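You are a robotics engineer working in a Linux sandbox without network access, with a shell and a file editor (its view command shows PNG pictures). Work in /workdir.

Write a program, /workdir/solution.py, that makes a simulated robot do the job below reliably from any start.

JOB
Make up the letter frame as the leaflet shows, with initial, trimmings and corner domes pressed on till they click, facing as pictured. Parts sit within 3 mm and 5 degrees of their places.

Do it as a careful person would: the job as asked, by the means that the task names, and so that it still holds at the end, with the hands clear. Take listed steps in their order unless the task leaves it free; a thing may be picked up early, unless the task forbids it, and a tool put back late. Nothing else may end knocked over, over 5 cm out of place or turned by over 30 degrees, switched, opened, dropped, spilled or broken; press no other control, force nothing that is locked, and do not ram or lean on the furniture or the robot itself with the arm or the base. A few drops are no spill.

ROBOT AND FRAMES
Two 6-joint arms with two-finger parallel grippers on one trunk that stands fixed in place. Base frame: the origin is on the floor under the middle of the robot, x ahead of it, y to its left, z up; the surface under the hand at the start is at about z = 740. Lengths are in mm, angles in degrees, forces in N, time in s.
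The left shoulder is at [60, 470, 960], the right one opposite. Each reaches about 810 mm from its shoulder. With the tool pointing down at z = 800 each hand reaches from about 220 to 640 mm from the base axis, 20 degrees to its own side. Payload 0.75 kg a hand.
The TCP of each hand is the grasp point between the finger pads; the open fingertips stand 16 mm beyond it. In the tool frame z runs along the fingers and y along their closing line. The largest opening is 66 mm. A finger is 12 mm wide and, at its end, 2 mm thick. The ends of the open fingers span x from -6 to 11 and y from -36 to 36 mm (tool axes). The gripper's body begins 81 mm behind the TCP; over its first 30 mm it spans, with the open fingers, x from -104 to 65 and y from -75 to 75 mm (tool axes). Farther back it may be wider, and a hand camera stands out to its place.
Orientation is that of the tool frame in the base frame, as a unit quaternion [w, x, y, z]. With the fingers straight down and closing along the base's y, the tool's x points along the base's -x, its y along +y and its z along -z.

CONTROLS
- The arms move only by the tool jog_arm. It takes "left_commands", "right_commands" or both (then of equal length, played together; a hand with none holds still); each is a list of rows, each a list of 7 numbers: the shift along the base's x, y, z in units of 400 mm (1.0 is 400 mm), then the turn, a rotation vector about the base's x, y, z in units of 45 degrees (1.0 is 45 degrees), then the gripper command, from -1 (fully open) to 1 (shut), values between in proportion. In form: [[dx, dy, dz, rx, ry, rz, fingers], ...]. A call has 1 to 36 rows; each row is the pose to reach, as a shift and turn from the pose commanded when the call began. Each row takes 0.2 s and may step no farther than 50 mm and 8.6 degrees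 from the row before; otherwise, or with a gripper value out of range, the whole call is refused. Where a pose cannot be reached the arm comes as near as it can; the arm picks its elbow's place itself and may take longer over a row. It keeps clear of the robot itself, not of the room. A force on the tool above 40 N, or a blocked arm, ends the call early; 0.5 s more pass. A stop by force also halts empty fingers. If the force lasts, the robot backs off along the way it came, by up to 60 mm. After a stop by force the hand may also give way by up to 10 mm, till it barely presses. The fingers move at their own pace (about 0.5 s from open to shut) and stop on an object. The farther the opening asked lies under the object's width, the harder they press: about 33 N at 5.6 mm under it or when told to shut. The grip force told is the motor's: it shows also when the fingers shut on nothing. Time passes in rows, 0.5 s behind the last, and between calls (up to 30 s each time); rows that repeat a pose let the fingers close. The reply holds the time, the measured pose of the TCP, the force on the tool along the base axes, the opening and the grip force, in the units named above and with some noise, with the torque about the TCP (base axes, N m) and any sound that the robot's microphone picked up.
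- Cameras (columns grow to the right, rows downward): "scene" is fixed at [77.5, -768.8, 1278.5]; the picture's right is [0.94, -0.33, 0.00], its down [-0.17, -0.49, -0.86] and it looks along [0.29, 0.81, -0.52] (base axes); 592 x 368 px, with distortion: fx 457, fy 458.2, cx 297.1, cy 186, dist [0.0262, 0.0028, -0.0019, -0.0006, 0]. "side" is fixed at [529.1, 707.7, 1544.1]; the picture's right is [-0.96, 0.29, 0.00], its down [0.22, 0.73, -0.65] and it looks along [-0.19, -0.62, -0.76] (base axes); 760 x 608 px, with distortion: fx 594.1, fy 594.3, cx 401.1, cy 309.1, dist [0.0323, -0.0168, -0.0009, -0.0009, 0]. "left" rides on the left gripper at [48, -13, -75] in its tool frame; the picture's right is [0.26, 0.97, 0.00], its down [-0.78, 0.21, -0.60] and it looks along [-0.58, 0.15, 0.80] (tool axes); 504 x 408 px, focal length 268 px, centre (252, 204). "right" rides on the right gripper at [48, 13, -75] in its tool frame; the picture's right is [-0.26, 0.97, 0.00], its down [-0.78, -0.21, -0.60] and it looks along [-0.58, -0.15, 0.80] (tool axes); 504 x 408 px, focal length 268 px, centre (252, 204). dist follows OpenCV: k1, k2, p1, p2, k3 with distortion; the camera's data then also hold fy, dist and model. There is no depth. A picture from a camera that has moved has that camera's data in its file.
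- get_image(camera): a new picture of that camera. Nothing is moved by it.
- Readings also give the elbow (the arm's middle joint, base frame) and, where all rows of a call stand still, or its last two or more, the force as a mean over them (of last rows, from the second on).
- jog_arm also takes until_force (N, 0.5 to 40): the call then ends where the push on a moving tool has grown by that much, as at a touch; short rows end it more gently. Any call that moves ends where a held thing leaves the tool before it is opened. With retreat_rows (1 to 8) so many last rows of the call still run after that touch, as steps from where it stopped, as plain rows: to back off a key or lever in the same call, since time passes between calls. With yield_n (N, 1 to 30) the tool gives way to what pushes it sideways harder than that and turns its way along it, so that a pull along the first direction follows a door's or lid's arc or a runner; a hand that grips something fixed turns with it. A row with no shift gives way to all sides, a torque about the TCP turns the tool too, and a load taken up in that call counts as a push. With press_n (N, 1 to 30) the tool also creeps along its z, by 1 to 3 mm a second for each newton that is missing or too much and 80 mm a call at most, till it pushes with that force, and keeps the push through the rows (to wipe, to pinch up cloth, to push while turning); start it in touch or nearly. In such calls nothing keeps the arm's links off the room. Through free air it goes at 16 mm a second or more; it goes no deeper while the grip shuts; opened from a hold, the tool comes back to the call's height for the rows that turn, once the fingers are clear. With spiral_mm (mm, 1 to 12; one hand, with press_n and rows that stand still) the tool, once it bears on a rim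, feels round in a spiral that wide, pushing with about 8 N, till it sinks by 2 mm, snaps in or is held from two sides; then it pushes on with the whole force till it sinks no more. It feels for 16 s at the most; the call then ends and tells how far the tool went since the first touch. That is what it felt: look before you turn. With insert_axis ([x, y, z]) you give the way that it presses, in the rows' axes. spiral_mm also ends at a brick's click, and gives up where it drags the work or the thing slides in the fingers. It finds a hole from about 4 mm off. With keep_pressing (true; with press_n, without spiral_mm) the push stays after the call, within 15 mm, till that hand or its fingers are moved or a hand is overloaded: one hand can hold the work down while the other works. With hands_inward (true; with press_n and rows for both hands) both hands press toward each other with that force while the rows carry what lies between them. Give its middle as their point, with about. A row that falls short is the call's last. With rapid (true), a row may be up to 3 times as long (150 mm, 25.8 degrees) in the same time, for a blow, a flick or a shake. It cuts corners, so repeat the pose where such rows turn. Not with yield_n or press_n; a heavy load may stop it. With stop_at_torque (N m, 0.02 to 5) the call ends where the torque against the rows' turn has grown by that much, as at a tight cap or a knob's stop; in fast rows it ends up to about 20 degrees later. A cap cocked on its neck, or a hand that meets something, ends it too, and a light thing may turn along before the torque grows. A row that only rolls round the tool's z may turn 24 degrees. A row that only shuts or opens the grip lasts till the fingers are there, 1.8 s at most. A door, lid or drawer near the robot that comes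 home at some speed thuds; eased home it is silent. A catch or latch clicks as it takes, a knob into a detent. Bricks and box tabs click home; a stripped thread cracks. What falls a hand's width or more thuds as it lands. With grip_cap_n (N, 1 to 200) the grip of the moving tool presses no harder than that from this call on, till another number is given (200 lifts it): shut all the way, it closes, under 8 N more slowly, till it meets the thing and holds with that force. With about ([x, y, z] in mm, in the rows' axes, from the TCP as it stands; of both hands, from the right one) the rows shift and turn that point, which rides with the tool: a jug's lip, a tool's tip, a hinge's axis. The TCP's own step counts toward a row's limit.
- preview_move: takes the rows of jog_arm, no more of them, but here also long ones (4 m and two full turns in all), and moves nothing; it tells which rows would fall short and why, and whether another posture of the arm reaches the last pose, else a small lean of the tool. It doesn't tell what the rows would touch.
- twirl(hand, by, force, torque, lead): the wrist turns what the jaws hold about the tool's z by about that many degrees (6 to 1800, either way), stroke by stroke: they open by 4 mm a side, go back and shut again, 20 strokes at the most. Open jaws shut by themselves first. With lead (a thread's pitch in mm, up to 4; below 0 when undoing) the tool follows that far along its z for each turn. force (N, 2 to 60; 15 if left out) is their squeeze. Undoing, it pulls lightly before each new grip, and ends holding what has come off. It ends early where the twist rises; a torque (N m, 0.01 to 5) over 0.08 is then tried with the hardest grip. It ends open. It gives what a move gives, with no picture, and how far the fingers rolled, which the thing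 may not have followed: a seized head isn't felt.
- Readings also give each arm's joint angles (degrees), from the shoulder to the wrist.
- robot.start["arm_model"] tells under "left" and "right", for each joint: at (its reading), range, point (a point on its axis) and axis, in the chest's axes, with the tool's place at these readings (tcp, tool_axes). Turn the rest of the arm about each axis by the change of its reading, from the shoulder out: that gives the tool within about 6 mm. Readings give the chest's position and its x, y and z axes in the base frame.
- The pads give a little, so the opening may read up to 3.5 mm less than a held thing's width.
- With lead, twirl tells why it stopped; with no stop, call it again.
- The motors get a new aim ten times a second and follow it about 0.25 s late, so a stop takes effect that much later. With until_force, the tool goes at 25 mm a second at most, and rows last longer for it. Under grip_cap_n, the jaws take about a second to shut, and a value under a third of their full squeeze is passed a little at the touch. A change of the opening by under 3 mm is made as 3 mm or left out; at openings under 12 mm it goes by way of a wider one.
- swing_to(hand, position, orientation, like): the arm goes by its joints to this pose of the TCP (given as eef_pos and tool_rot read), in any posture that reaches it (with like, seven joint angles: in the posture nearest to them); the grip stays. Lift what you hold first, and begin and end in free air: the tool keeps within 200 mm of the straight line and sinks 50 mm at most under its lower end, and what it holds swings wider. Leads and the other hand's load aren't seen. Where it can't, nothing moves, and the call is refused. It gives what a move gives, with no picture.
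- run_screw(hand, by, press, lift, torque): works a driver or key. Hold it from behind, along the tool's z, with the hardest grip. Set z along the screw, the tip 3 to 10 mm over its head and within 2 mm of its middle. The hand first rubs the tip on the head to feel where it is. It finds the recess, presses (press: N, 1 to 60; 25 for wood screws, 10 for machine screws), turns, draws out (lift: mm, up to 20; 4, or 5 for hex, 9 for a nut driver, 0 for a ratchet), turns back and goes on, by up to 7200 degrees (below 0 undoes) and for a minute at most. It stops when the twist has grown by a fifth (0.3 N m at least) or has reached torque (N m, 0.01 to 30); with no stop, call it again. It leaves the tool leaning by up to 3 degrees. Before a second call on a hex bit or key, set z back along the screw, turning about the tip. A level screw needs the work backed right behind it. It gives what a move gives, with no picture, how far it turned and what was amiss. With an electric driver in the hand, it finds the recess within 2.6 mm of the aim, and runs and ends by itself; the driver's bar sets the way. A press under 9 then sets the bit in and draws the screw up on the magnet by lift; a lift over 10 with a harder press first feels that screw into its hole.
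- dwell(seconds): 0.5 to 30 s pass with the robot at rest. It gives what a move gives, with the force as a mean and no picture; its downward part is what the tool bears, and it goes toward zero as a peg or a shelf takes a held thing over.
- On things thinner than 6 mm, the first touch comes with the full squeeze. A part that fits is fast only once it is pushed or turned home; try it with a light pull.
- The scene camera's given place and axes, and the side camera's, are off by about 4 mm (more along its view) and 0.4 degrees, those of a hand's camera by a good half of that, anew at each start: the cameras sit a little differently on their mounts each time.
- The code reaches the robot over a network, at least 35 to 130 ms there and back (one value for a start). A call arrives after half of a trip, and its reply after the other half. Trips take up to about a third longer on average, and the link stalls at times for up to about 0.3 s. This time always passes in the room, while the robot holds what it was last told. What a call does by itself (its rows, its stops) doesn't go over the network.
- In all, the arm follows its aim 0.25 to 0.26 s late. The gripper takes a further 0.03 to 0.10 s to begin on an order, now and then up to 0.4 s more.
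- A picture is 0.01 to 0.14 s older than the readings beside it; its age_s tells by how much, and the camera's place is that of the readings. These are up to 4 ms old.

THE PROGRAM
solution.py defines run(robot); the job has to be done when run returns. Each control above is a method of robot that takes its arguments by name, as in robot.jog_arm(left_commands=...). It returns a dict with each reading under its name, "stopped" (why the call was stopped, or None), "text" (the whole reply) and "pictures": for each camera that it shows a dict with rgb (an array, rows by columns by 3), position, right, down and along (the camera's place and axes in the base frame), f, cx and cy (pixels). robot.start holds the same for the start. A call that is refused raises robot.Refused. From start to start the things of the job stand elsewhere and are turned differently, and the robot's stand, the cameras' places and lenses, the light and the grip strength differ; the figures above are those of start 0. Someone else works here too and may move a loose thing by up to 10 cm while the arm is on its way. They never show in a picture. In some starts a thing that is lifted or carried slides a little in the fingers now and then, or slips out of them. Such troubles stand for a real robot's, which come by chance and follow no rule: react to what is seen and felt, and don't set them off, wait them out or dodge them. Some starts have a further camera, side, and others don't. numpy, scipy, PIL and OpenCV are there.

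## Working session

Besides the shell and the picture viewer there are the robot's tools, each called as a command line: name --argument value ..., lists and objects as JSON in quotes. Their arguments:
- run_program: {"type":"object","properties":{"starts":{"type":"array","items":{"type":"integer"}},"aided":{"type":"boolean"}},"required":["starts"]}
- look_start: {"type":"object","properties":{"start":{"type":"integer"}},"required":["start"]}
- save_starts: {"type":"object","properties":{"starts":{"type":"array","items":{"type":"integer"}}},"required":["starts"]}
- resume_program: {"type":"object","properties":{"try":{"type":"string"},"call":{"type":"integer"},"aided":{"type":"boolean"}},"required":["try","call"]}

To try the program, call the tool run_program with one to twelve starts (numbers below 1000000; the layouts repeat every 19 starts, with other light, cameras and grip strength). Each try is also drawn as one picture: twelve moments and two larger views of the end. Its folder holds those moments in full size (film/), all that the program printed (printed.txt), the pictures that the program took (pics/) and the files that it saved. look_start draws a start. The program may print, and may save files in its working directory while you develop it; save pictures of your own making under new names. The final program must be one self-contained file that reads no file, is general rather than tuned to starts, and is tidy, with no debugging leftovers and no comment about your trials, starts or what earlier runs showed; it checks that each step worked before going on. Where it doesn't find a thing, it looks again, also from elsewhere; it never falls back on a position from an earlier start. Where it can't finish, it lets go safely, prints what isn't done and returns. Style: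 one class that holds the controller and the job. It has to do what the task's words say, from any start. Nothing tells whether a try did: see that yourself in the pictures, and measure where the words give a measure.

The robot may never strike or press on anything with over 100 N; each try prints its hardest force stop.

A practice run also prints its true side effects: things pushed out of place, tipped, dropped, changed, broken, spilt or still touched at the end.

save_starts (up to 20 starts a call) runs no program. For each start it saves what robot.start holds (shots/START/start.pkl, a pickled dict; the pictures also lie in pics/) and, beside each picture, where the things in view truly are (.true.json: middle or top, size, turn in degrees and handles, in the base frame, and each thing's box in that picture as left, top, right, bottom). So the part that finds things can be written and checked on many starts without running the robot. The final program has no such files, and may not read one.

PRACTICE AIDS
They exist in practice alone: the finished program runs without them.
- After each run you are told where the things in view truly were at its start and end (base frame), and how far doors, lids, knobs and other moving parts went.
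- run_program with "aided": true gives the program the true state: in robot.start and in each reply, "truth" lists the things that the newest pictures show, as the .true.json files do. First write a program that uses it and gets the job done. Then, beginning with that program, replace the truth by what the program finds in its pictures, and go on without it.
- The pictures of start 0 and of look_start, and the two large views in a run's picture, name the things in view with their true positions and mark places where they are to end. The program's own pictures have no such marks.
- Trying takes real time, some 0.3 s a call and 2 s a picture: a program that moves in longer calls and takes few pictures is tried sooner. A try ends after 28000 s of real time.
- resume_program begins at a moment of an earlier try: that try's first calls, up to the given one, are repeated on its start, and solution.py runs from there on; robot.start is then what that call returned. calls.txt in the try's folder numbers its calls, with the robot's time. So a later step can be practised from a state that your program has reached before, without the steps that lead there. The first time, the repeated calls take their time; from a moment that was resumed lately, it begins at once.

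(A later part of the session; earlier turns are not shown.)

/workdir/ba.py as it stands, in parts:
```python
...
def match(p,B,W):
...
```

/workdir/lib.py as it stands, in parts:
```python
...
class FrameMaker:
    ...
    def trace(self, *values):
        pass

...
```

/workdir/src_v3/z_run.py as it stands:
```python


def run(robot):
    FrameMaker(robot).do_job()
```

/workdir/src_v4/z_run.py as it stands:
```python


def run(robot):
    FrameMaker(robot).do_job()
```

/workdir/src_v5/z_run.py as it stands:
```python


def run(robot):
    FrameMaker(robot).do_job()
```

run_program --starts '[82,87,62,61,72,94,60,89,88,73,74,67]' --aided true

```text
start 82: the program ran to its end; ended at 2677 s after 1576 calls; force stops 0; side effects: none; picture: runs/029_start82/film.png
truly, at the start (base frame, mm): long moulding middle [378.0, 239.0, 746.0], turned -8.0 degrees; short moulding middle [325.0, 302.0, 746.0], turned 0.0 degrees; long moulding middle [370.0, 368.0, 746.0], turned 0.0 degrees; short moulding middle [370.0, 451.0, 746.0], turned -171.0 degrees; mount card middle [240.0, 144.0, 752.0], turned 9.0 degrees; dotted initial middle [247.0, -26.0, 746.0], turned 167.0 degrees; corner dome middle [354.0, -166.0, 751.0], turned -87.0 degrees; corner dome middle [365.0, -340.0, 751.0], turned -87.0 degrees; corner dome middle [418.0, -221.0, 751.0], turned -87.0 degrees; corner dome middle [481.0, -275.0, 751.0], turned -87.0 degrees; large rose middle [478.0, -217.0, 755.0], turned -87.0 degrees; large rose middle [361.0, -282.0, 755.0], turned -17.0 degrees; small rose middle [414.0, -163.0, 753.0], turned -57.0 degrees; small rose middle [545.0, -329.0, 753.0], turned 53.0 degrees; medium rose middle [425.0, -336.0, 754.0], turned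 -77.0 degrees; leaf sprig middle [542.0, -161.0, 753.0], turned -37.0 degrees
truly, at the end (base frame, mm): long moulding middle [518.0, 70.0, 754.0], turned 90.0 degrees; short moulding middle [438.0, 174.0, 754.0], turned 0.0 degrees; long moulding middle [359.0, 70.0, 754.0], turned -90.0 degrees; short moulding middle [439.0, -34.0, 754.0], turned 0.0 degrees; mount card middle [457.0, 70.0, 750.0], turned -90.0 degrees; dotted initial middle [456.0, 69.0, 758.0], turned -90.0 degrees; corner dome middle [517.0, 174.0, 767.0], turned 6.0 degrees; corner dome middle [359.0, -34.0, 767.0], turned -174.0 degrees; corner dome middle [517.0, -34.0, 767.0], turned 178.0 degrees; corner dome middle [359.0, 174.0, 767.0], turned 51.0 degrees; large rose middle [481.0, 3.0, 759.0], turned -90.0 degrees; large rose middle [395.0, 137.0, 759.0], turned -89.0 degrees; small rose middle [446.0, 20.0, 757.0], turned -91.0 degrees; small rose middle [434.0, 122.0, 757.0], turned -91.0 degrees; medium rose middle [419.0, -4.0, 758.0], turned -89.0 degrees; leaf sprig middle [388.0, 1.0, 757.0], turned -91.0 degrees
The frame is made up.
calls 1576 pictures 224 cpu 68

start 87: the program ran to its end; ended at 3301 s after 2011 calls; force stops 0; side effects: none; picture: runs/029_start87/film.png
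truly, at the start (base frame, mm): long moulding middle [590.0, 177.0, 746.0], turned -6.0 degrees; short moulding middle [477.0, 236.0, 746.0], turned 0.0 degrees; long moulding middle [551.0, 316.0, 746.0], turned -5.0 degrees; short moulding middle [576.0, 395.0, 746.0], turned -5.0 degrees; mount card middle [430.0, 58.0, 752.0], turned 6.0 degrees; dotted initial middle [420.0, -83.0, 746.0], turned -45.0 degrees; corner dome middle [479.0, -221.0, 751.0], turned -87.0 degrees; corner dome middle [487.0, -395.0, 751.0], turned -87.0 degrees; corner dome middle [542.0, -276.0, 751.0], turned -87.0 degrees; corner dome middle [604.0, -331.0, 751.0], turned -87.0 degrees; large rose middle [602.0, -273.0, 755.0], turned -87.0 degrees; large rose middle [485.0, -337.0, 755.0], turned -17.0 degrees; small rose middle [539.0, -218.0, 753.0], turned -57.0 degrees; small rose middle [667.0, -387.0, 753.0], turned 53.0 degrees; medium rose middle [547.0, -392.0, 754.0], turned -77.0 degrees; leaf sprig middle [667.0, -219.0, 753.0], turned -37.0 degrees
truly, at the end (base frame, mm): long moulding middle [667.0, 20.0, 754.0], turned -90.0 degrees; short moulding middle [588.0, 124.0, 754.0], turned 0.0 degrees; long moulding middle [509.0, 20.0, 754.0], turned -90.0 degrees; short moulding middle [589.0, -84.0, 754.0], turned -180.0 degrees; mount card middle [606.0, 20.0, 750.0], turned -89.0 degrees; dotted initial middle [606.0, 19.0, 758.0], turned -90.0 degrees; corner dome middle [667.0, 124.0, 767.0], turned 145.0 degrees; corner dome middle [509.0, -84.0, 767.0], turned -5.0 degrees; corner dome middle [667.0, -84.0, 767.0], turned -126.0 degrees; corner dome middle [509.0, 124.0, 767.0], turned -63.0 degrees; large rose middle [631.0, -47.0, 759.0], turned -90.0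 degrees; large rose middle [545.0, 87.0, 759.0], turned -89.0 degrees; small rose middle [596.0, -30.0, 757.0], turned -89.0 degrees; small rose middle [584.0, 72.0, 757.0], turned -90.0 degrees; medium rose middle [569.0, -54.0, 758.0], turned -91.0 degrees; leaf sprig middle [538.0, -49.0, 757.0], turned -91.0 degrees
the left arm was stopped: stopped in row 3 (left hand): the held thing left the tool; the commanded pose is now the measured one
FAILED butterfly the butterfly would not go on
Not done: butterfly
calls 2011 pictures 295 cpu 127

start 62: the program ran to its end; ended at 2572 s after 1664 calls; force stops 0; side effects: none; picture: runs/029_start62/film.png
truly, at the start (base frame, mm): long moulding middle [564.0, 99.0, 746.0], turned 0.0 degrees; short moulding middle [456.0, 152.0, 746.0], turned -4.0 degrees; long moulding middle [492.0, 214.0, 746.0], turned -4.0 degrees; short moulding middle [670.0, 285.0, 746.0], turned 165.0 degrees; mount card middle [360.0, 10.0, 752.0], turned -17.0 degrees; dotted initial middle [334.0, -106.0, 746.0], turned 108.0 degrees; corner dome middle [397.0, -356.0, 751.0], turned -71.0 degrees; corner dome middle [453.0, -520.0, 751.0], turned -71.0 degrees; corner dome middle [473.0, -391.0, 751.0], turned -71.0 degrees; corner dome middle [548.0, -426.0, 751.0], turned -71.0 degrees; large rose middle [529.0, -372.0, 755.0], turned -71.0 degrees; large rose middle [435.0, -465.0, 755.0], turned -1.0 degrees; small rose middle [454.0, -336.0, 753.0], turned -41.0 degrees; small rose middle [624.0, -462.0, 753.0], turned 69.0 degrees; medium rose middle [510.0, -501.0, 754.0], turned -61.0 degrees; leaf sprig middle [576.0, -301.0, 753.0], turned -21.0 degrees
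truly, at the end (base frame, mm): long moulding middle [618.0, -79.0, 754.0], turned -90.0 degrees; short moulding middle [539.0, 25.0, 754.0], turned 0.0 degrees; long moulding middle [459.0, -79.0, 754.0], turned -90.0 degrees; short moulding middle [538.0, -184.0, 754.0], turned 0.0 degrees; mount card middle [557.0, -80.0, 750.0], turned -90.0 degrees; dotted initial middle [556.0, -80.0, 758.0], turned -90.0 degrees; corner dome middle [618.0, 24.0, 767.0], turned -34.0 degrees; corner dome middle [459.0, -183.0, 767.0], turned -152.0 degrees; corner dome middle [460.0, 25.0, 767.0], turned -131.0 degrees; corner dome middle [617.0, -184.0, 767.0], turned -164.0 degrees; large rose middle [581.0, -147.0, 759.0], turned -90.0 degrees; large rose middle [496.0, -12.0, 759.0], turned -90.0 degrees; small rose middle [546.0, -129.0, 757.0], turned -90.0 degrees; small rose middle [535.0, -27.0, 757.0], turned -92.0 degrees; medium rose middle [519.0, -153.0, 758.0], turned -90.0 degrees; leaf sprig middle [488.0, -148.0, 757.0], turned -90.0 degrees
The frame is made up.
calls 1664 pictures 235 cpu 73

start 61: the program ran to its end; ended at 3090 s after 1996 calls; force stops 0; side effects: none; picture: runs/029_start61/film.png
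truly, at the start (base frame, mm): long moulding middle [472.0, 252.0, 746.0], turned 6.0 degrees; short moulding middle [514.0, 314.0, 746.0], turned -1.0 degrees; long moulding middle [406.0, 362.0, 746.0], turned 5.0 degrees; short moulding middle [660.0, 416.0, 746.0], turned 163.0 degrees; mount card middle [358.0, 123.0, 752.0], turned -25.0 degrees; dotted initial middle [356.0, -26.0, 746.0], turned -117.0 degrees; corner dome middle [358.0, -184.0, 751.0], turned -76.0 degrees; corner dome middle [402.0, -352.0, 751.0], turned -76.0 degrees; corner dome middle [431.0, -225.0, 751.0], turned -76.0 degrees; corner dome middle [504.0, -266.0, 751.0], turned -76.0 degrees; large rose middle [489.0, -210.0, 755.0], turned -76.0 degrees; large rose middle [387.0, -296.0, 755.0], turned -6.0 degrees; small rose middle [417.0, -169.0, 753.0], turned -46.0 degrees; small rose middle [576.0, -307.0, 753.0], turned 64.0 degrees; medium rose middle [460.0, -337.0, 754.0], turned -66.0 degrees; leaf sprig middle [541.0, -143.0, 753.0], turned -26.0 degrees
truly, at the end (base frame, mm): long moulding middle [617.0, 70.0, 754.0], turned -90.0 degrees; short moulding middle [537.0, 174.0, 754.0], turned 0.0 degrees; long moulding middle [459.0, 70.0, 754.0], turned 90.0 degrees; short moulding middle [538.0, -34.0, 754.0], turned 0.0 degrees; mount card middle [556.0, 70.0, 750.0], turned -90.0 degrees; dotted initial middle [556.0, 69.0, 758.0], turned -90.0 degrees; corner dome middle [459.0, 174.0, 767.0], turned 102.0 degrees; corner dome middle [459.0, -34.0, 767.0], turned -1.0 degrees; corner dome middle [617.0, 174.0, 767.0], turned 137.0 degrees; corner dome middle [617.0, -34.0, 767.0], turned -169.0 degrees; large rose middle [581.0, 3.0, 759.0], turned -90.0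 degrees; large rose middle [495.0, 137.0, 759.0], turned -91.0 degrees; small rose middle [546.0, 20.0, 757.0], turned -91.0 degrees; small rose middle [534.0, 122.0, 757.0], turned -89.0 degrees; medium rose middle [519.0, -4.0, 758.0], turned -90.0 degrees; leaf sprig middle [488.0, 1.0, 757.0], turned -89.0 degrees
The frame is made up.
calls 1996 pictures 275 cpu 86

start 72: the program ran to its end; ended at 3005 s after 1880 calls; force stops 0; side effects: none; picture: runs/029_start72/film.png
truly, at the start (base frame, mm): long moulding middle [533.0, 186.0, 746.0], turned 12.0 degrees; short moulding middle [468.0, 260.0, 746.0], turned -5.0 degrees; long moulding middle [400.0, 317.0, 746.0], turned 5.0 degrees; short moulding middle [630.0, 382.0, 746.0], turned -173.0 degrees; mount card middle [351.0, 90.0, 752.0], turned -21.0 degrees; dotted initial middle [340.0, -17.0, 746.0], turned -99.0 degrees; corner dome middle [419.0, -202.0, 751.0], turned -87.0 degrees; corner dome middle [428.0, -376.0, 751.0], turned -87.0 degrees; corner dome middle [482.0, -257.0, 751.0], turned -87.0 degrees; corner dome middle [545.0, -312.0, 751.0], turned -87.0 degrees; large rose middle [542.0, -254.0, 755.0], turned -87.0 degrees; large rose middle [425.0, -318.0, 755.0], turned -17.0 degrees; small rose middle [479.0, -199.0, 753.0], turned -57.0 degrees; small rose middle [608.0, -367.0, 753.0], turned 53.0 degrees; medium rose middle [488.0, -373.0, 754.0], turned -77.0 degrees; leaf sprig middle [606.0, -199.0, 753.0], turned -37.0 degrees
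truly, at the end (base frame, mm): long moulding middle [617.0, 20.0, 754.0], turned -90.0 degrees; short moulding middle [537.0, 124.0, 754.0], turned 0.0 degrees; long moulding middle [458.0, 20.0, 754.0], turned 90.0 degrees; short moulding middle [538.0, -84.0, 754.0], turned 0.0 degrees; mount card middle [556.0, 20.0, 750.0], turned -90.0 degrees; dotted initial middle [555.0, 19.0, 758.0], turned -90.0 degrees; corner dome middle [616.0, 124.0, 767.0], turned 146.0 degrees; corner dome middle [617.0, -84.0, 767.0], turned -168.0 degrees; corner dome middle [458.0, 124.0, 767.0], turned -124.0 degrees; large rose middle [580.0, -47.0, 759.0], turned -90.0 degrees; large rose middle [494.0, 87.0, 759.0], turned -90.0 degrees; small rose middle [545.0, -30.0, 757.0], turned -92.0 degrees; small rose middle [533.0, 72.0, 757.0], turned -90.0 degrees; medium rose middle [518.0, -54.0, 758.0], turned -89.0 degrees; leaf sprig middle [487.0, -49.0, 757.0], turned -91.0 degrees; paper butterfly middle [578.0, 82.0, 756.0], turned -89.0 degrees
The frame is made up.
calls 1880 pictures 255 cpu 83

start 94: the program ran to its end; ended at 3421 s after 2047 calls; force stops 0; side effects: none; picture: runs/029_start94/film.png
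truly, at the start (base frame, mm): long moulding middle [490.0, 225.0, 746.0], turned 3.0 degrees; short moulding middle [458.0, 312.0, 746.0], turned -4.0 degrees; long moulding middle [472.0, 488.0, 746.0], turned 179.0 degrees; short moulding middle [534.0, 363.0, 746.0], turned 0.0 degrees; mount card middle [428.0, 122.0, 752.0], turned 6.0 degrees; dotted initial middle [431.0, 5.0, 746.0], turned 153.0 degrees; corner dome middle [412.0, -173.0, 751.0], turned -87.0 degrees; corner dome middle [422.0, -347.0, 751.0], turned -87.0 degrees; corner dome middle [475.0, -228.0, 751.0], turned -87.0 degrees; corner dome middle [539.0, -282.0, 751.0], turned -87.0 degrees; large rose middle [535.0, -224.0, 755.0], turned -87.0 degrees; large rose middle [419.0, -289.0, 755.0], turned -17.0 degrees; small rose middle [472.0, -170.0, 753.0], turned -57.0 degrees; small rose middle [602.0, -337.0, 753.0], turned 53.0 degrees; medium rose middle [482.0, -344.0, 754.0], turned -77.0 degrees; leaf sprig middle [600.0, -169.0, 753.0], turned -37.0 degrees
truly, at the end (base frame, mm): long moulding middle [667.0, 70.0, 754.0], turned -90.0 degrees; short moulding middle [588.0, 174.0, 754.0], turned -180.0 degrees; long moulding middle [509.0, 70.0, 754.0], turned -90.0 degrees; short moulding middle [588.0, -34.0, 754.0], turned -180.0 degrees; mount card middle [606.0, 70.0, 750.0], turned -90.0 degrees; dotted initial middle [606.0, 70.0, 758.0], turned -90.0 degrees; corner dome middle [667.0, 174.0, 767.0], turned 172.0 degrees; corner dome middle [509.0, -34.0, 767.0], turned 3.0 degrees; corner dome middle [667.0, -34.0, 767.0], turned -28.0 degrees; corner dome middle [509.0, 174.0, 767.0], turned 94.0 degrees; large rose middle [631.0, 3.0, 759.0], turned -91.0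 degrees; large rose middle [545.0, 137.0, 759.0], turned -90.0 degrees; small rose middle [596.0, 20.0, 757.0], turned -90.0 degrees; small rose middle [584.0, 122.0, 757.0], turned -91.0 degrees; medium rose middle [569.0, -4.0, 758.0], turned -90.0 degrees; leaf sprig middle [538.0, 1.0, 757.0], turned -86.0 degrees
The frame is made up.
calls 2047 pictures 287 cpu 88

start 60: the program ran to its end; ended at 2500 s after 1581 calls; force stops 1, the hardest at 40 N; side effects: none; picture: runs/029_start60/film.png
truly, at the start (base frame, mm): long moulding middle [349.0, 239.0, 746.0], turned 171.0 degrees; short moulding middle [436.0, 297.0, 746.0], turned 1.0 degrees; long moulding middle [376.0, 361.0, 746.0], turned 1.0 degrees; short moulding middle [317.0, 425.0, 746.0], turned -5.0 degrees; mount card middle [253.0, 106.0, 752.0], turned -28.0 degrees; dotted initial middle [241.0, -18.0, 746.0], turned 146.0 degrees; corner dome middle [287.0, -124.0, 751.0], turned -89.0 degrees; corner dome middle [291.0, -298.0, 751.0], turned -89.0 degrees; corner dome middle [348.0, -181.0, 751.0], turned -89.0 degrees; corner dome middle [409.0, -238.0, 751.0], turned -89.0 degrees; large rose middle [408.0, -180.0, 755.0], turned -89.0 degrees; large rose middle [289.0, -240.0, 755.0], turned -19.0 degrees; small rose middle [347.0, -123.0, 753.0], turned -59.0 degrees; small rose middle [470.0, -294.0, 753.0], turned 51.0 degrees; medium rose middle [351.0, -297.0, 754.0], turned -79.0 degrees; leaf sprig middle [474.0, -126.0, 753.0], turned -39.0 degrees
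truly, at the end (base frame, mm): long moulding middle [518.0, 71.0, 754.0], turned -90.0 degrees; short moulding middle [438.0, 175.0, 754.0], turned 0.0 degrees; long moulding middle [359.0, 71.0, 754.0], turned -90.0 degrees; short moulding middle [439.0, -34.0, 754.0], turned -180.0 degrees; mount card middle [456.0, 71.0, 750.0], turned -90.0 degrees; dotted initial middle [456.0, 70.0, 758.0], turned -90.0 degrees; corner dome middle [517.0, 175.0, 767.0], turned -110.0 degrees; corner dome middle [359.0, -33.0, 767.0], turned -175.0 degrees; corner dome middle [517.0, -33.0, 767.0], turned 179.0 degrees; corner dome middle [359.0, 175.0, 767.0], turned 48.0 degrees; large rose middle [481.0, 4.0, 759.0], turned -90.0 degrees; large rose middle [395.0, 138.0, 759.0], turned -90.0 degrees; small rose middle [446.0, 21.0, 757.0], turned -91.0 degrees; small rose middle [434.0, 123.0, 757.0], turned -90.0 degrees; medium rose middle [419.0, -3.0, 758.0], turned -90.0 degrees; leaf sprig middle [388.0, 2.0, 757.0], turned -94.0 degrees
the left arm was stopped: stopped in row 1 (left hand): the force on the tool passed its limit at 40 N (the readings are from after the stop); the commanded pose is now the measured one
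The frame is made up.
calls 1581 pictures 226 cpu 75

start 89: the program ran to its end; ended at 3641 s after 2087 calls; force stops 0; side effects: none; picture: runs/029_start89/film.png
truly, at the start (base frame, mm): long moulding middle [347.0, 152.0, 746.0], turned -5.0 degrees; short moulding middle [392.0, 212.0, 746.0], turned 5.0 degrees; long moulding middle [398.0, 261.0, 746.0], turned -1.0 degrees; short moulding middle [333.0, 323.0, 746.0], turned -173.0 degrees; mount card middle [291.0, -28.0, 752.0], turned -8.0 degrees; dotted initial middle [297.0, -131.0, 746.0], turned 93.0 degrees; corner dome middle [302.0, -240.0, 751.0], turned -84.0 degrees; corner dome middle [319.0, -413.0, 751.0], turned -84.0 degrees; corner dome middle [368.0, -292.0, 751.0], turned -84.0 degrees; corner dome middle [433.0, -344.0, 751.0], turned -84.0 degrees; large rose middle [427.0, -286.0, 755.0], turned -84.0 degrees; large rose middle [313.0, -356.0, 755.0], turned -14.0 degrees; small rose middle [362.0, -234.0, 753.0], turned -54.0 degrees; small rose middle [498.0, -396.0, 753.0], turned 56.0 degrees; medium rose middle [379.0, -407.0, 754.0], turned -74.0 degrees; leaf sprig middle [489.0, -228.0, 753.0], turned -34.0 degrees
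truly, at the end (base frame, mm): long moulding middle [517.0, -30.0, 754.0], turned -90.0 degrees; short moulding middle [438.0, 74.0, 754.0], turned 0.0 degrees; long moulding middle [359.0, -29.0, 754.0], turned -90.0 degrees; short moulding middle [285.0, 43.0, 751.0], turned -112.0 degrees; mount card middle [456.0, -30.0, 750.0], turned -90.0 degrees; dotted initial middle [456.0, -30.0, 758.0], turned -90.0 degrees; corner dome middle [517.0, 74.0, 767.0], turned -143.0 degrees; corner dome middle [359.0, -134.0, 767.0], turned -179.0 degrees; corner dome middle [517.0, -134.0, 767.0], turned -161.0 degrees; corner dome middle [359.0, 74.0, 767.0], turned -150.0 degrees; large rose middle [481.0, -97.0, 759.0], turned -90.0 degrees; large rose middle [395.0, 37.0, 759.0], turned -89.0 degrees; small rose middle [446.0, -80.0, 757.0], turned -91.0 degrees; small rose middle [434.0, 22.0, 757.0], turned -91.0 degrees; medium rose middle [419.0, -104.0, 758.0], turned -90.0 degrees; leaf sprig middle [388.0, -99.0, 757.0], turned -90.0 degrees
the right arm was stopped: stopped in row 5 (right hand): the held thing left the tool; the commanded pose is now the measured one
the right arm was stopped: stopped in row 4 (right hand): the held thing left the tool; the commanded pose is now the measured one
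FAILED short moulding the short moulding would not go on
Not done: short moulding
calls 2087 pictures 337 cpu 140

start 88: the program ran to its end; ended at 2644 s after 1795 calls; force stops 0; side effects: none; picture: runs/029_start88/film.png
truly, at the start (base frame, mm): long moulding middle [450.0, 324.0, 746.0], turned 180.0 degrees; short moulding middle [473.0, 138.0, 746.0], turned 3.0 degrees; long moulding middle [330.0, 274.0, 746.0], turned -6.0 degrees; short moulding middle [356.0, 367.0, 746.0], turned 176.0 degrees; mount card middle [267.0, 70.0, 752.0], turned 16.0 degrees; dotted initial middle [294.0, -78.0, 746.0], turned 25.0 degrees; corner dome middle [298.0, -231.0, 751.0], turned -92.0 degrees; corner dome middle [291.0, -405.0, 751.0], turned -92.0 degrees; corner dome middle [356.0, -292.0, 751.0], turned -92.0 degrees; corner dome middle [413.0, -352.0, 751.0], turned -92.0 degrees; large rose middle [416.0, -294.0, 755.0], turned -92.0 degrees; large rose middle [294.0, -347.0, 755.0], turned -22.0 degrees; small rose middle [358.0, -234.0, 753.0], turned -62.0 degrees; small rose middle [471.0, -413.0, 753.0], turned 48.0 degrees; medium rose middle [351.0, -408.0, 754.0], turned -82.0 degrees; leaf sprig middle [485.0, -245.0, 753.0], turned -42.0 degrees
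truly, at the end (base frame, mm): long moulding middle [359.0, -30.0, 754.0], turned 90.0 degrees; short moulding middle [438.0, 74.0, 754.0], turned 0.0 degrees; long moulding middle [517.0, -30.0, 754.0], turned 90.0 degrees; short moulding middle [438.0, -134.0, 754.0], turned -180.0 degrees; mount card middle [457.0, -30.0, 750.0], turned -90.0 degrees; dotted initial middle [456.0, -31.0, 758.0], turned -90.0 degrees; corner dome middle [517.0, 74.0, 767.0], turned -177.0 degrees; corner dome middle [359.0, -134.0, 767.0], turned -178.0 degrees; corner dome middle [517.0, -134.0, 767.0], turned -178.0 degrees; corner dome middle [359.0, 74.0, 767.0], turned -146.0 degrees; large rose middle [481.0, -97.0, 759.0], turned -90.0 degrees; large rose middle [395.0, 37.0, 759.0], turned -90.0 degrees; small rose middle [446.0, -80.0, 757.0], turned -90.0 degrees; small rose middle [434.0, 22.0, 757.0], turned -90.0 degrees; medium rose middle [419.0, -104.0, 758.0], turned -90.0 degrees; leaf sprig middle [388.0, -99.0, 757.0], turned -91.0 degrees
The frame is made up.
calls 1795 pictures 227 cpu 68

start 73: the program ran to its end; ended at 2896 s after 1873 calls; force stops 0; side effects: none; picture: runs/029_start73/film.png
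truly, at the start (base frame, mm): long moulding middle [514.0, 143.0, 746.0], turned 15.0 degrees; short moulding middle [462.0, 237.0, 746.0], turned -180.0 degrees; long moulding middle [473.0, 355.0, 746.0], turned 1.0 degrees; short moulding middle [453.0, 307.0, 746.0], turned -4.0 degrees; mount card middle [365.0, -2.0, 752.0], turned 3.0 degrees; dotted initial middle [345.0, -111.0, 746.0], turned 1.0 degrees; corner dome middle [402.0, -293.0, 751.0], turned -80.0 degrees; corner dome middle [431.0, -465.0, 751.0], turned -80.0 degrees; corner dome middle [471.0, -340.0, 751.0], turned -80.0 degrees; corner dome middle [540.0, -388.0, 751.0], turned -80.0 degrees; large rose middle [530.0, -330.0, 755.0], turned -80.0 degrees; large rose middle [421.0, -408.0, 755.0], turned -10.0 degrees; small rose middle [461.0, -283.0, 753.0], turned -50.0 degrees; small rose middle [608.0, -435.0, 753.0], turned 60.0 degrees; medium rose middle [490.0, -455.0, 754.0], turned -70.0 degrees; leaf sprig middle [588.0, -268.0, 753.0], turned -30.0 degrees
truly, at the end (base frame, mm): long moulding middle [617.0, -30.0, 754.0], turned 90.0 degrees; short moulding middle [538.0, 73.0, 754.0], turned 0.0 degrees; long moulding middle [458.0, -30.0, 754.0], turned 90.0 degrees; short moulding middle [537.0, -134.0, 754.0], turned -180.0 degrees; mount card middle [556.0, -30.0, 750.0], turned -90.0 degrees; dotted initial middle [556.0, -31.0, 758.0], turned -90.0 degrees; corner dome middle [616.0, 74.0, 767.0], turned -177.0 degrees; corner dome middle [459.0, -134.0, 767.0], turned -173.0 degrees; corner dome middle [617.0, -134.0, 767.0], turned -177.0 degrees; corner dome middle [458.0, 74.0, 767.0], turned -142.0 degrees; large rose middle [581.0, -97.0, 759.0], turned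 -89.0 degrees; large rose middle [494.0, 37.0, 759.0], turned -90.0 degrees; small rose middle [546.0, -80.0, 757.0], turned -91.0 degrees; small rose middle [533.0, 22.0, 757.0], turned -90.0 degrees; medium rose middle [519.0, -104.0, 758.0], turned -90.0 degrees; leaf sprig middle [489.0, -99.0, 757.0], turned -84.0 degrees
FAILED leaf sprig the leaf sprig is on its peg but would not turn
Not done: leaf sprig
calls 1873 pictures 251 cpu 85

start 74: the program ran to its end; ended at 2974 s after 1809 calls; force stops 0; side effects: none; picture: runs/029_start74/film.png
truly, at the start (base frame, mm): long moulding middle [440.0, 282.0, 746.0], turned -170.0 degrees; short moulding middle [523.0, 357.0, 746.0], turned -2.0 degrees; long moulding middle [484.0, 443.0, 746.0], turned -2.0 degrees; short moulding middle [494.0, 505.0, 746.0], turned -175.0 degrees; mount card middle [317.0, 139.0, 752.0], turned -22.0 degrees; dotted initial middle [323.0, 29.0, 746.0], turned 100.0 degrees; corner dome middle [301.0, -98.0, 751.0], turned -87.0 degrees; corner dome middle [311.0, -272.0, 751.0], turned -87.0 degrees; corner dome middle [364.0, -153.0, 751.0], turned -87.0 degrees; corner dome middle [428.0, -207.0, 751.0], turned -87.0 degrees; large rose middle [424.0, -149.0, 755.0], turned -87.0 degrees; large rose middle [308.0, -214.0, 755.0], turned -17.0 degrees; small rose middle [361.0, -95.0, 753.0], turned -57.0 degrees; small rose middle [491.0, -261.0, 753.0], turned 53.0 degrees; medium rose middle [371.0, -268.0, 754.0], turned -77.0 degrees; leaf sprig middle [488.0, -93.0, 753.0], turned -37.0 degrees
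truly, at the end (base frame, mm): long moulding middle [567.0, 120.0, 754.0], turned -90.0 degrees; short moulding middle [488.0, 223.0, 754.0], turned 0.0 degrees; long moulding middle [408.0, 120.0, 754.0], turned 90.0 degrees; short moulding middle [488.0, 15.0, 754.0], turned 180.0 degrees; mount card middle [505.0, 120.0, 750.0], turned -90.0 degrees; dotted initial middle [505.0, 119.0, 758.0], turned -90.0 degrees; corner dome middle [566.0, 223.0, 767.0], turned -113.0 degrees; corner dome middle [408.0, 15.0, 767.0], turned 35.0 degrees; corner dome middle [408.0, 223.0, 767.0], turned -150.0 degrees; corner dome middle [566.0, 15.0, 767.0], turned 173.0 degrees; large rose middle [530.0, 52.0, 759.0], turned -90.0 degrees; large rose middle [444.0, 186.0, 759.0], turned -90.0 degrees; small rose middle [495.0, 69.0, 757.0], turned -89.0 degrees; small rose middle [483.0, 171.0, 757.0], turned -91.0 degrees; medium rose middle [468.0, 45.0, 758.0], turned -90.0 degrees; leaf sprig middle [298.0, -3.0, 749.0], turned -32.0 degrees
FAILED leaf sprig the leaf sprig would not go on
Not done: leaf sprig
calls 1809 pictures 280 cpu 104

start 67: the program ran to its end; ended at 2553 s after 1667 calls; force stops 0; side effects: none; picture: runs/029_start67/film.png
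truly, at the start (base frame, mm): long moulding middle [427.0, 463.0, 746.0], turned -176.0 degrees; short moulding middle [573.0, 257.0, 746.0], turned 159.0 degrees; long moulding middle [449.0, 374.0, 746.0], turned -1.0 degrees; short moulding middle [443.0, 414.0, 746.0], turned -1.0 degrees; mount card middle [313.0, 105.0, 752.0], turned -10.0 degrees; dotted initial middle [280.0, -68.0, 746.0], turned 179.0 degrees; corner dome middle [358.0, -175.0, 751.0], turned -93.0 degrees; corner dome middle [349.0, -349.0, 751.0], turned -93.0 degrees; corner dome middle [415.0, -236.0, 751.0], turned -93.0 degrees; corner dome middle [472.0, -297.0, 751.0], turned -93.0 degrees; large rose middle [475.0, -239.0, 755.0], turned -93.0 degrees; large rose middle [352.0, -291.0, 755.0], turned -23.0 degrees; small rose middle [418.0, -178.0, 753.0], turned -63.0 degrees; small rose middle [529.0, -358.0, 753.0], turned 47.0 degrees; medium rose middle [409.0, -352.0, 754.0], turned -83.0 degrees; leaf sprig middle [544.0, -191.0, 753.0], turned -43.0 degrees
truly, at the end (base frame, mm): long moulding middle [408.0, 70.0, 754.0], turned 90.0 degrees; short moulding middle [487.0, 174.0, 754.0], turned -180.0 degrees; long moulding middle [567.0, 70.0, 754.0], turned 90.0 degrees; short moulding middle [488.0, -34.0, 754.0], turned -180.0 degrees; mount card middle [506.0, 70.0, 750.0], turned -90.0 degrees; dotted initial middle [505.0, 69.0, 758.0], turned -90.0 degrees; corner dome middle [566.0, 174.0, 767.0], turned -118.0 degrees; corner dome middle [409.0, -34.0, 767.0], turned -10.0 degrees; corner dome middle [567.0, -34.0, 767.0], turned 174.0 degrees; corner dome middle [408.0, 174.0, 767.0], turned 86.0 degrees; large rose middle [530.0, 3.0, 759.0], turned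 -89.0 degrees; large rose middle [444.0, 137.0, 759.0], turned -90.0 degrees; small rose middle [495.0, 20.0, 757.0], turned -92.0 degrees; small rose middle [483.0, 122.0, 757.0], turned -90.0 degrees; medium rose middle [468.0, -4.0, 758.0], turned -90.0 degrees; leaf sprig middle [437.0, 1.0, 757.0], turned -91.0 degrees
The frame is made up.
calls 1667 pictures 228 cpu 75
```

```bash
cd /workdir; ls -d runs/029_*; python3 st.py '029_*' | cut -c1-420
```

```text
runs/029_start60
runs/029_start61
runs/029_start62
runs/029_start67
runs/029_start72
runs/029_start73
runs/029_start74
runs/029_start82
runs/029_start87
runs/029_start88
runs/029_start89
runs/029_start94
card 16 picks, 4 to rest: 
initial 17 picks, 2 to rest: 60@30:puuuuu 61@25:2pu 62@25:pu 67@10:Xa 67@30:puuu 72@35:pu 73@45:3pu 74@0:uuu 82@15:pu 87@45:pu 88@15:p 89@15:Xs 89@15:uuu 89@35:Xs 89@10:Xr 89@5:Xr 94@35:puu
bead 45 picks, 6 to rest: 60@30:2 62@10:t 72@30:Xa 73@15:2p 74@0:2 82@30:Xa 87@35:t 87@30:2p 94@15:p 94@40:Xa 94@25:2
large rose 32 picks, 7 to rest: 61@40:Xa 61@40:u 74@45:tu 94@50:2puu
small rose 37 picks, 11 to rest: 74@25:0D 94@20:0D
medium rose 19 picks, 5 to rest: 61@20:Xa 61@0:Xa 87@0:Xs 89@0:0D
butterfly 23 picks, 9 to rest: 62@35:2u 73@45:6D 73@40:u 87@45:3D 87@45:Xr 88@35:9u 89@35:u 94@30:u
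sprig 26 picks, 9 to rest: 60@40:ttt 67@10:Xs 73@10:tttt 74@40:Xs 74@10:Xs 74@35:Xs 74@40:Xs 74@20:Xs 74@15:Xs 87@40:u 89@10:0D 94@35:t
moulding 62 picks, 11 to rest: 61@35:4 72@35:p 72@10:3 73@35:Xa 88@5:9D 88@0:9D 89@30:3 89@5:2 89@5:Xs
dome 64 picks, 10 to rest: 60@20:2 60@20:pp 60@5:p 61@5:0D 61@5:0D 61@5:D 62@40:p 62@20:p 62@0:3p 72@25:p 72@45:2D 72@40:p 73@30:p 73@0:3 74@35:pu 74@35:p 82@40:3 82@20:p 82@5:p 87@10:p 89@40:3p 89@5:0D 89@5:4uuu 89@5:3p 94@55:pu 94@20:p
```

```bash
cd /workdir; cat > raw.py <<'EOF'
import re,sys
r=sys.argv[1]; key=sys.argv[2]; n=int(sys.argv[3]) if len(sys.argv)>3 else 60; on=False; out=[]
for l in open(f'runs/{r}/trace.txt'):
    m=re.match(r'\s*(>> )?(\d+)',l)
    if key[0].isdigit():
        lo,hi=map(int,key.split('-')); on=bool(m) and lo<=int(m[2])<=hi
    elif '=====' in l: on=key in l
    if on:
        l=re.sub(r'\s+',' ',l.strip()); l=re.sub(r'(?<![\d.])0\.','.',l); l=re.sub(r'\.00?\b','',l) if 0 else l
        out.append(l[:(90 if 'survey' in l else 170)])
print('\n'.join(out[:n]))
EOF
python3 raw.py 029_start73 sprig 70; python3 raw.py 029_start74 sprig 50
```

```text
1069 ===== leaf sprig [59.0 -50.0] cpu 54
1073 inspect leaf sprig .57 .67 [579.7 -257.5 744.0] -29.80 [-.3 -1.5]
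1073 plan right 7.06 tilt 10.00 rest (lean .00 False)
1077 above right .70 [-.5 -.1] -.02
1091 push -1.6/5 -1.7/9 -1.5/2 side [.4 -.2]
1091 rise -1.67
1101 shut 13.60 .56 [.2 -.7] .00
1105 hover .70 [.2 -.3] -.45 .00 13.60
1116 push -2.6/8 -2.6/7 -2.5/3 side [-.4 -.5]
1117 felt -1.06 .77 [.7 .4]
1119 hover .72 [.2 -.2] -.45 .00 13.60
1130 at [-.0 -.1 -1.7]
>> 1132 heard: snap
1133 push -.5/6 -5.5/4 -5.5/2 side [-.6 .3]
1133 set .00 .00 -.18 11
1137 placed .66 [.1 .6 .0] 6.40
1137 straighten right 9.41 -6.40
1149 twisted 13.60
1153 placed .66 [.2 .5 .0] 6.35
1153 straighten right 9.41 -6.35
1165 twisted 14.00
1169 placed .67 [-.0 .5 .0] 6.43
1169 straighten right 9.41 -6.43
1179 twisted 13.60
1183 placed .65 [.7 .5 .0] 6.32
1183 straighten right 9.41 -6.32
1193 twisted 13.60
1197 placed .64 [.7 .6 .0] 6.49
1197 FAILED the leaf sprig is on its peg but would not turn
1028 ===== leaf sprig [59.0 -50.0] cpu 53
1032 inspect leaf sprig .53 .74 [476.3 -88.3 744.0] -36.52 [2.3 -2.3]
1032 plan left 2.77 tilt 40.00 rest (lean .00 False)
1036 above left .73 [-.2 .8] -.16
1045 push -.2/8 -.0/4 side [-.1 .2]
1045 rise .36
1059 shut 14.00 .17 [-.6 -.4] .00
1065 inspect leaf sprig .54 .74 [477.4 -88.4 744.0] -36.00 [1.2 -.1]
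1073 askew .69 [477.4 -88.1 745.2] .92 1.10
1073 upright .69
1073 inspect leaf sprig .58 .78 [477.9 -88.4 744.0] -36.07 [.4 -.0]
1073 inspect leaf sprig .51 .77 [476.7 -86.6 744.0] -35.63 [-.7 1.8]
1073 truth ()
1073 plan right 5.01 tilt 10.00 rest ([283.2 -.4 740.0] -59.96)
1077 above right .79 [-.2 -.2] .01
1087 push -.2/8 -.1/6 side [.1 .0]
1087 rise .51
1096 shut 14.00 .19 [-5.1 .7] .00
1125 survey True ((leaf sp [478.0 -86.0 -36.0]) (long mo [430.0 280.0 10.0]) (long mo [476
1128 inspect leaf sprig .58 .69 [477.6 -87.6 744.0] -36.48 [-.4 -1.6]
1136 askew .67 [477.8 -87.3 745.1] .71 1.03
1136 upright .67
1136 inspect leaf sprig .58 .77 [478.5 -87.5 744.0] -36.80 [.9 .0]
1136 inspect leaf sprig .54 .81 [477.8 -87.0 744.0] -36.34 [.2 .6]
1136 truth ()
1136 plan left 6.21 tilt 35.00 rest (lean .00 False)
1140 above left .74 [.2 -.2] -.32
1147 push -3.5/5 -3.5/8 .4/2 side [3.3 -4.5]
1147 rise .27
1157 shut 13.70 .00 [-.0 .0] .00
1163 inspect leaf sprig .54 .77 [479.4 -90.6 744.0] -43.81 [1.6 -3.6]
1170 askew .72 [479.6 -90.3 745.1] 1.05 1.00
1170 upright .71
1170 inspect leaf sprig .53 .76 [479.1 -89.0 744.0] -43.78 [-.4 1.6]
1170 inspect leaf sprig .54 .79 [479.8 -90.3 744.0] -43.86 [.4 .2]
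1170 truth ()
1170 plan left 8.73 tilt 40.00 rest (lean .00 False)
1174 above left .72 [-.5 .4] -.05
1181 push -1.8/5 -1.9/7 1.7/3 side [1.5 -2.4]
1181 rise .52
1187 shut 14.00 .10 [-2.2 -1.2] -.00
1214 survey True ((leaf sp [482.0 -92.0 -36.0]) (long mo [430.0 280.0 10.0]) (long mo [476
1217 inspect leaf sprig .54 .75 [481.8 -91.8 744.0] -35.59 [-.2 .2]
1225 askew .69 [481.8 -91.5 745.4] .84 1.30
1225 upright .69
1225 inspect leaf sprig .58 .75 [482.5 -92.1 744.0] -35.65 [.7 -.2]
1225 inspect leaf sprig .52 .78 [481.1 -90.1 744.0] -35.62 [-.7 1.8]
1225 truth ()
1225 plan right 11.38 tilt 20.00 rest ([283.2 -.4 740.0] -29.96)
1229 above right .74 [1.0 -1.8] -.18
```

```bash
cd /workdir; python3 - <<'EOF'
import glob,re
for f in sorted(glob.glob('runs/02[1-9]_*/trace.txt')):
    name=None; seq=[]
    def flush():
        if any('T' in s for s in seq): print(f[5:16],name,' '.join(seq))
    for l in open(f):
        w=l.replace('[',' ').replace(']',' ').split()
        if '=====' in l: flush(); name=' '.join(w[2:4]); seq=[]
        elif 'snap' in l: seq.append('SNAP')
        elif len(w)>2 and w[1]=='placed': seq.append(w[-1])
        elif len(w)>2 and w[1]=='straighten': seq.append(f'T({w[2][0]},{w[3]})')
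        elif len(w)>2 and w[1]=='plan': seq.append(f'plan{w[5]}')
    flush()
print()
for f in sorted(glob.glob('runs/02[59]_*/trace.txt')):
    name=None;o=''
    for l in open(f):
        w=l.replace('[',' ').replace(']',' ').split()
        if '=====' in l: name=' '.join(w[2:4])
        elif name=='leaf sprig' and len(w)>2:
            if w[1]=='plan': o+=f' | {w[2][0]}{w[5][:-3]}'
            if w[1]=='shut': o+=f' shut {w[2]} {w[3]} ({w[4]},{w[5]})'
            if w[1]=='placed': o+=f' P{w[-1]}'
    print(f[5:16],o[:220])
EOF
```

```text
022_start22 white bead plan20.00 plan20.00 SNAP -3.00 T(l,0.00) -1.00
022_start26 white bead plan30.00 plan30.00 plan30.00 SNAP -3.00 T(l,0.00) -0.00
023_start39 yellow bead plan35.00 SNAP 7.00 T(l,0.00) 0.00
023_start39 blue bead plan20.00 SNAP -4.00 T(l,0.11) 0.00
023_start49 small rose plan0.00 plan50.00 -3.77 T(r,27.34) 5.76 T(r,111.36) 5.39 T(r,110.87) 5.85 T(r,111.46) 6.51 T(r,112.35) 6.13 T(r,111.81) 6.34 T(r,112.08) 6.21 T(r,111.90) 6.16 T(r,111.84) 6.35 T(r,112.10)
023_start49 medium rose plan0.00 plan25.00 -4.06 T(r,1.21) -1.38 SNAP -1.01
023_start49 small rose plan50.00 -4.56 T(l,1.36) 0.44 SNAP -0.13Traceback (most recent call last):
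  File "<stdin>", line 12, in <module>
IndexError: list index out of range
```

```bash
cd /workdir; python3 - <<'EOF'
import glob,re
for f in sorted(glob.glob('runs/02[5-9]_*/trace.txt')):
    name=None; seq=[]
    def flush():
        if any('T' in s for s in seq): print(f[5:16],name,' '.join(seq))
    for l in open(f):
        w=l.replace('[',' ').replace(']',' ').split()
        if '=====' in l: flush(); name=' '.join(w[2:4]); seq=[]
        elif 'snap' in l: seq.append('SNAP')
        elif len(w)>2 and w[1]=='placed': seq.append(w[-1])
        elif len(w)>2 and w[1]=='straighten': seq.append(f'T({w[2][0]},{w[3]})')
        elif len(w)>5 and w[1]=='plan': seq.append(f'plan{w[5]}')
    flush()
print()
for f in sorted(glob.glob('runs/02[59]_*/trace.txt')):
    name=None;o=''
    for l in open(f):
        w=l.replace('[',' ').replace(']',' ').split()
        if '=====' in l: name=' '.join(w[2:4])
        elif name=='leaf sprig' and len(w)>2:
            if w[1]=='plan': o+=f' | {w[2][0]}{w[5][:-3]}'
            if w[1]=='shut': o+=f' shut {w[2]} {w[3]} ({w[4]},{w[5]})'
            if w[1]=='placed': o+=f' P{w[-1]}'
    print(f[5:16],o[:220])
EOF
grep -h -A12 'sprig' runs/023_start*/trace.txt | grep -c straighten
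```

```text
025_start50 leaf sprig plan10.00 plan25.00 plan35.00 plan45.00 plan25.00 SNAP -3.17 T(l,1.63) -3.12
025_start68 small rose plan35.00 SNAP -3.40 T(r,3.18) 0.43
029_start60 leaf sprig plan40.00 SNAP -3.76 T(l,2.90) -4.07 T(l,2.90) -4.20 T(l,2.90) -2.59
029_start62 white bead plan10.00 SNAP -3.00 T(r,0.12) 0.00
029_start73 leaf sprig plan10.00 SNAP 6.40 T(r,9.41) 6.35 T(r,9.41) 6.43 T(r,9.41) 6.32 T(r,9.41) 6.49
029_start74 large rose plan45.00 SNAP -3.29 T(l,0.57) -0.38
029_start87 white bead plan35.00 SNAP -3.00 T(l,1.40) 0.00
029_start94 leaf sprig plan25.00 plan35.00 SNAP 3.18 T(l,3.53) 3.14

025_start41  | r10 shut 14.00 0.32 (0.7,-0.4) | l10 shut 13.90 0.51 (-0.4,0.3) P-0.14
025_start42  | r10 shut 13.80 0.46 (0.1,-0.4) | l25 shut 13.80 0.75 (-0.3,-0.2) P-0.00
025_start43  | r15 shut 14.00 0.45 (1.5,-0.4) P-0.16
025_start44  | r10 shut 14.10 0.11 (-3.2,0.3) | r30 shut 14.10 0.56 (1.3,-0.1) | l30 shut 13.80 0.67 (1.4,-0.3) P1.59 P1.90
025_start45  | r10 shut 14.10 0.55 (0.4,-0.1) | l15 shut 13.90 0.44 (1.0,0.2) | l35 shut 13.90 0.70 (-0.3,-0.2) P0.08
025_start46  | r10 shut 13.90 0.41 (0.6,-0.1) | l25 shut 13.90 0.45 (1.5,-0.0) P0.32
025_start50  | r10 shut 14.00 0.23 (-1.8,1.1) | r25 shut 14.00 0.73 (-0.1,0.1) | r35 shut 26.90 0.67 (-0.0,-0.3) | r45 shut 14.00 0.73 (0.4,0.2) | r25 shut 14.00 0.48 (0.8,0.5) P-3.17 P-3.12
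025_start53  | r20 shut 13.90 0.58 (0.8,0.0) | l35 shut 13.90 0.61 (1.5,0.2) P0.25
025_start58  | r20 shut 14.00 0.70 (0.6,-0.3) | l15 shut 14.00 0.52 (0.9,0.8) P0.10
025_start68  | r40 shut 33.30 0.71 (-1.0,-0.8)
025_start70  | r10 shut 13.90 0.55 (0.4,0.5) | r10 shut 13.90 0.82 (-0.1,-0.2) P-0.45
025_start75  | r25 shut 13.90 0.62 (0.8,-0.3) | l40 shut 13.80 0.84 (2.0,-0.2) P0.30
029_start60  | l40 shut 13.90 0.60 (2.1,0.5) P-3.76 P-4.07 P-4.20 P-2.59
029_start61  | r10 shut 14.00 0.62 (2.7,-0.2) | l25 shut 13.80 0.75 (-0.0,-0.1) P-0.05
029_start62  | r10 shut 13.90 0.60 (2.2,-0.2) P0.18
029_start67  | r10 shut 14.10 0.14 (-4.8,1.2) | r30 shut 13.80 0.53 (1.8,-0.2) | l30 shut 13.80 0.78 (0.9,-0.0) P-0.98
029_start72  | r20 shut 14.00 0.45 (0.3,-0.1) | l35 shut 13.90 0.59 (-0.2,0.2) P-0.52
029_start73  | r10 shut 13.60 0.56 (0.2,-0.7) P6.40 P6.35 P6.43 P6.32 P6.49
029_start74  | l40 shut 14.00 0.17 (-0.6,-0.4) | r10 shut 14.00 0.19 (-5.1,0.7) | l35 shut 13.70 0.00 (-0.0,0.0) | l40 shut 14.00 0.10 (-2.2,-1.2) | r20 shut 14.00 0.49 (0.4,-0.2) | l20 shut 13.70 0.00 (-0.0,0.0) | l15 shut 14.00 0.
029_start82  | r10 shut 14.00 0.60 (-0.3,-0.0) | l10 shut 14.00 0.67 (0.5,0.5) P-1.02
029_start87  | r40 shut 13.60 0.74 (0.5,-0.1) | l40 shut 13.60 0.60 (1.2,-0.3) P-0.83
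029_start88  | r10 shut 13.90 0.55 (0.4,0.3) P-1.58
029_start89  | r10 shut 13.90 0.37 (0.2,0.1) | r25 shut 13.90 0.37 (0.4,-0.1) P-0.61
029_start94  | r25 shut 14.00 0.51 (0.2,-0.0) | l35 shut 14.00 0.70 (1.7,0.5) P3.18 P3.14
1
```

```bash
cd /workdir; ls; wc -l src/*.py; cat src/mk.sh 2>/dev/null || cat mk.sh
```

```text
ba.pkl
ba.py
base.py
beads.pkl
boards.pkl
cal0.pkl
dry.py
dv.py
e1.py
e2.py
e3.py
e4.py
e5.py
e6.py
ed.py
errs.pkl
fly.pkl
geo.py
inst.py
kin.py
lib.py
mk.sh
mock.py
mock.txt
mont.py
p1.py
p1.txt
p2.txt
pics
plans.py
r66.pkl
raw.py
recal.py
runs
sheet.py
shots
shp.py
shp0.pkl
shp1.pkl
shp2.pkl
shp2.py
shp3.pkl
solution.py
src
src_v1
src_v2
src_v3
src_v4
src_v5
st.py
start0
t.png
t1.py
t10.py
t11.py
t12.py
t13.py
t14.py
t15.py
t16.py
t17.py
t18.py
t19.py
t2.py
t20.py
t21.py
t22.py
t23.py
t24.py
t25.py
t26.py
t27.py
t3.py
t30.py
t31.py
t32.py
t33.py
t34.py
t35.py
t36.py
t37.py
t38.py
t39.py
t4.py
t40.py
t41.py
t42.py
t43.py
t44.py
t45.py
t46.py
t47.py
t5.py
t50.py
t51.py
t52.py
t53.py
t54.py
t6.py
t60.py
t61.py
t62.py
t63.py
t64.py
t65.py
t66.py
t67.py
t68.py
t69.py
t7.py
t70.py
t71.py
t72.py
t73.py
t8.py
t9.py
tq.py
tr.py
tru.py
v
v.png
why.py
   205 src/a_head.py
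   222 src/b_kit.py
   359 src/c_vision.py
   337 src/d_motion.py
    76 src/dev.py
    29 src/e10.py
     4 src/e11.py
     5 src/e12.py
    23 src/e13.py
    39 src/e14.py
    16 src/e15.py
    15 src/e16.py
    20 src/e17.py
    34 src/e7.py
     8 src/e8.py
    17 src/e9.py
   613 src/e_job.py
    95 src/x0.py
    55 src/x1.py
     4 src/z_run.py
  2176 total
#!/bin/bash
# mk.sh [experiment]: builds solution.py
cd /workdir/src
if [ -z "$1" ]; then cat a_head.py b_kit.py c_vision.py d_motion.py e_job.py z_run.py > ../solution.py
else cat a_head.py b_kit.py c_vision.py d_motion.py $(ls e_job.py 2>/dev/null) dev.py $1 > ../solution.py; fi
cat a_head.py b_kit.py c_vision.py d_motion.py $(ls e_job.py 2>/dev/null) > ../lib.py
```

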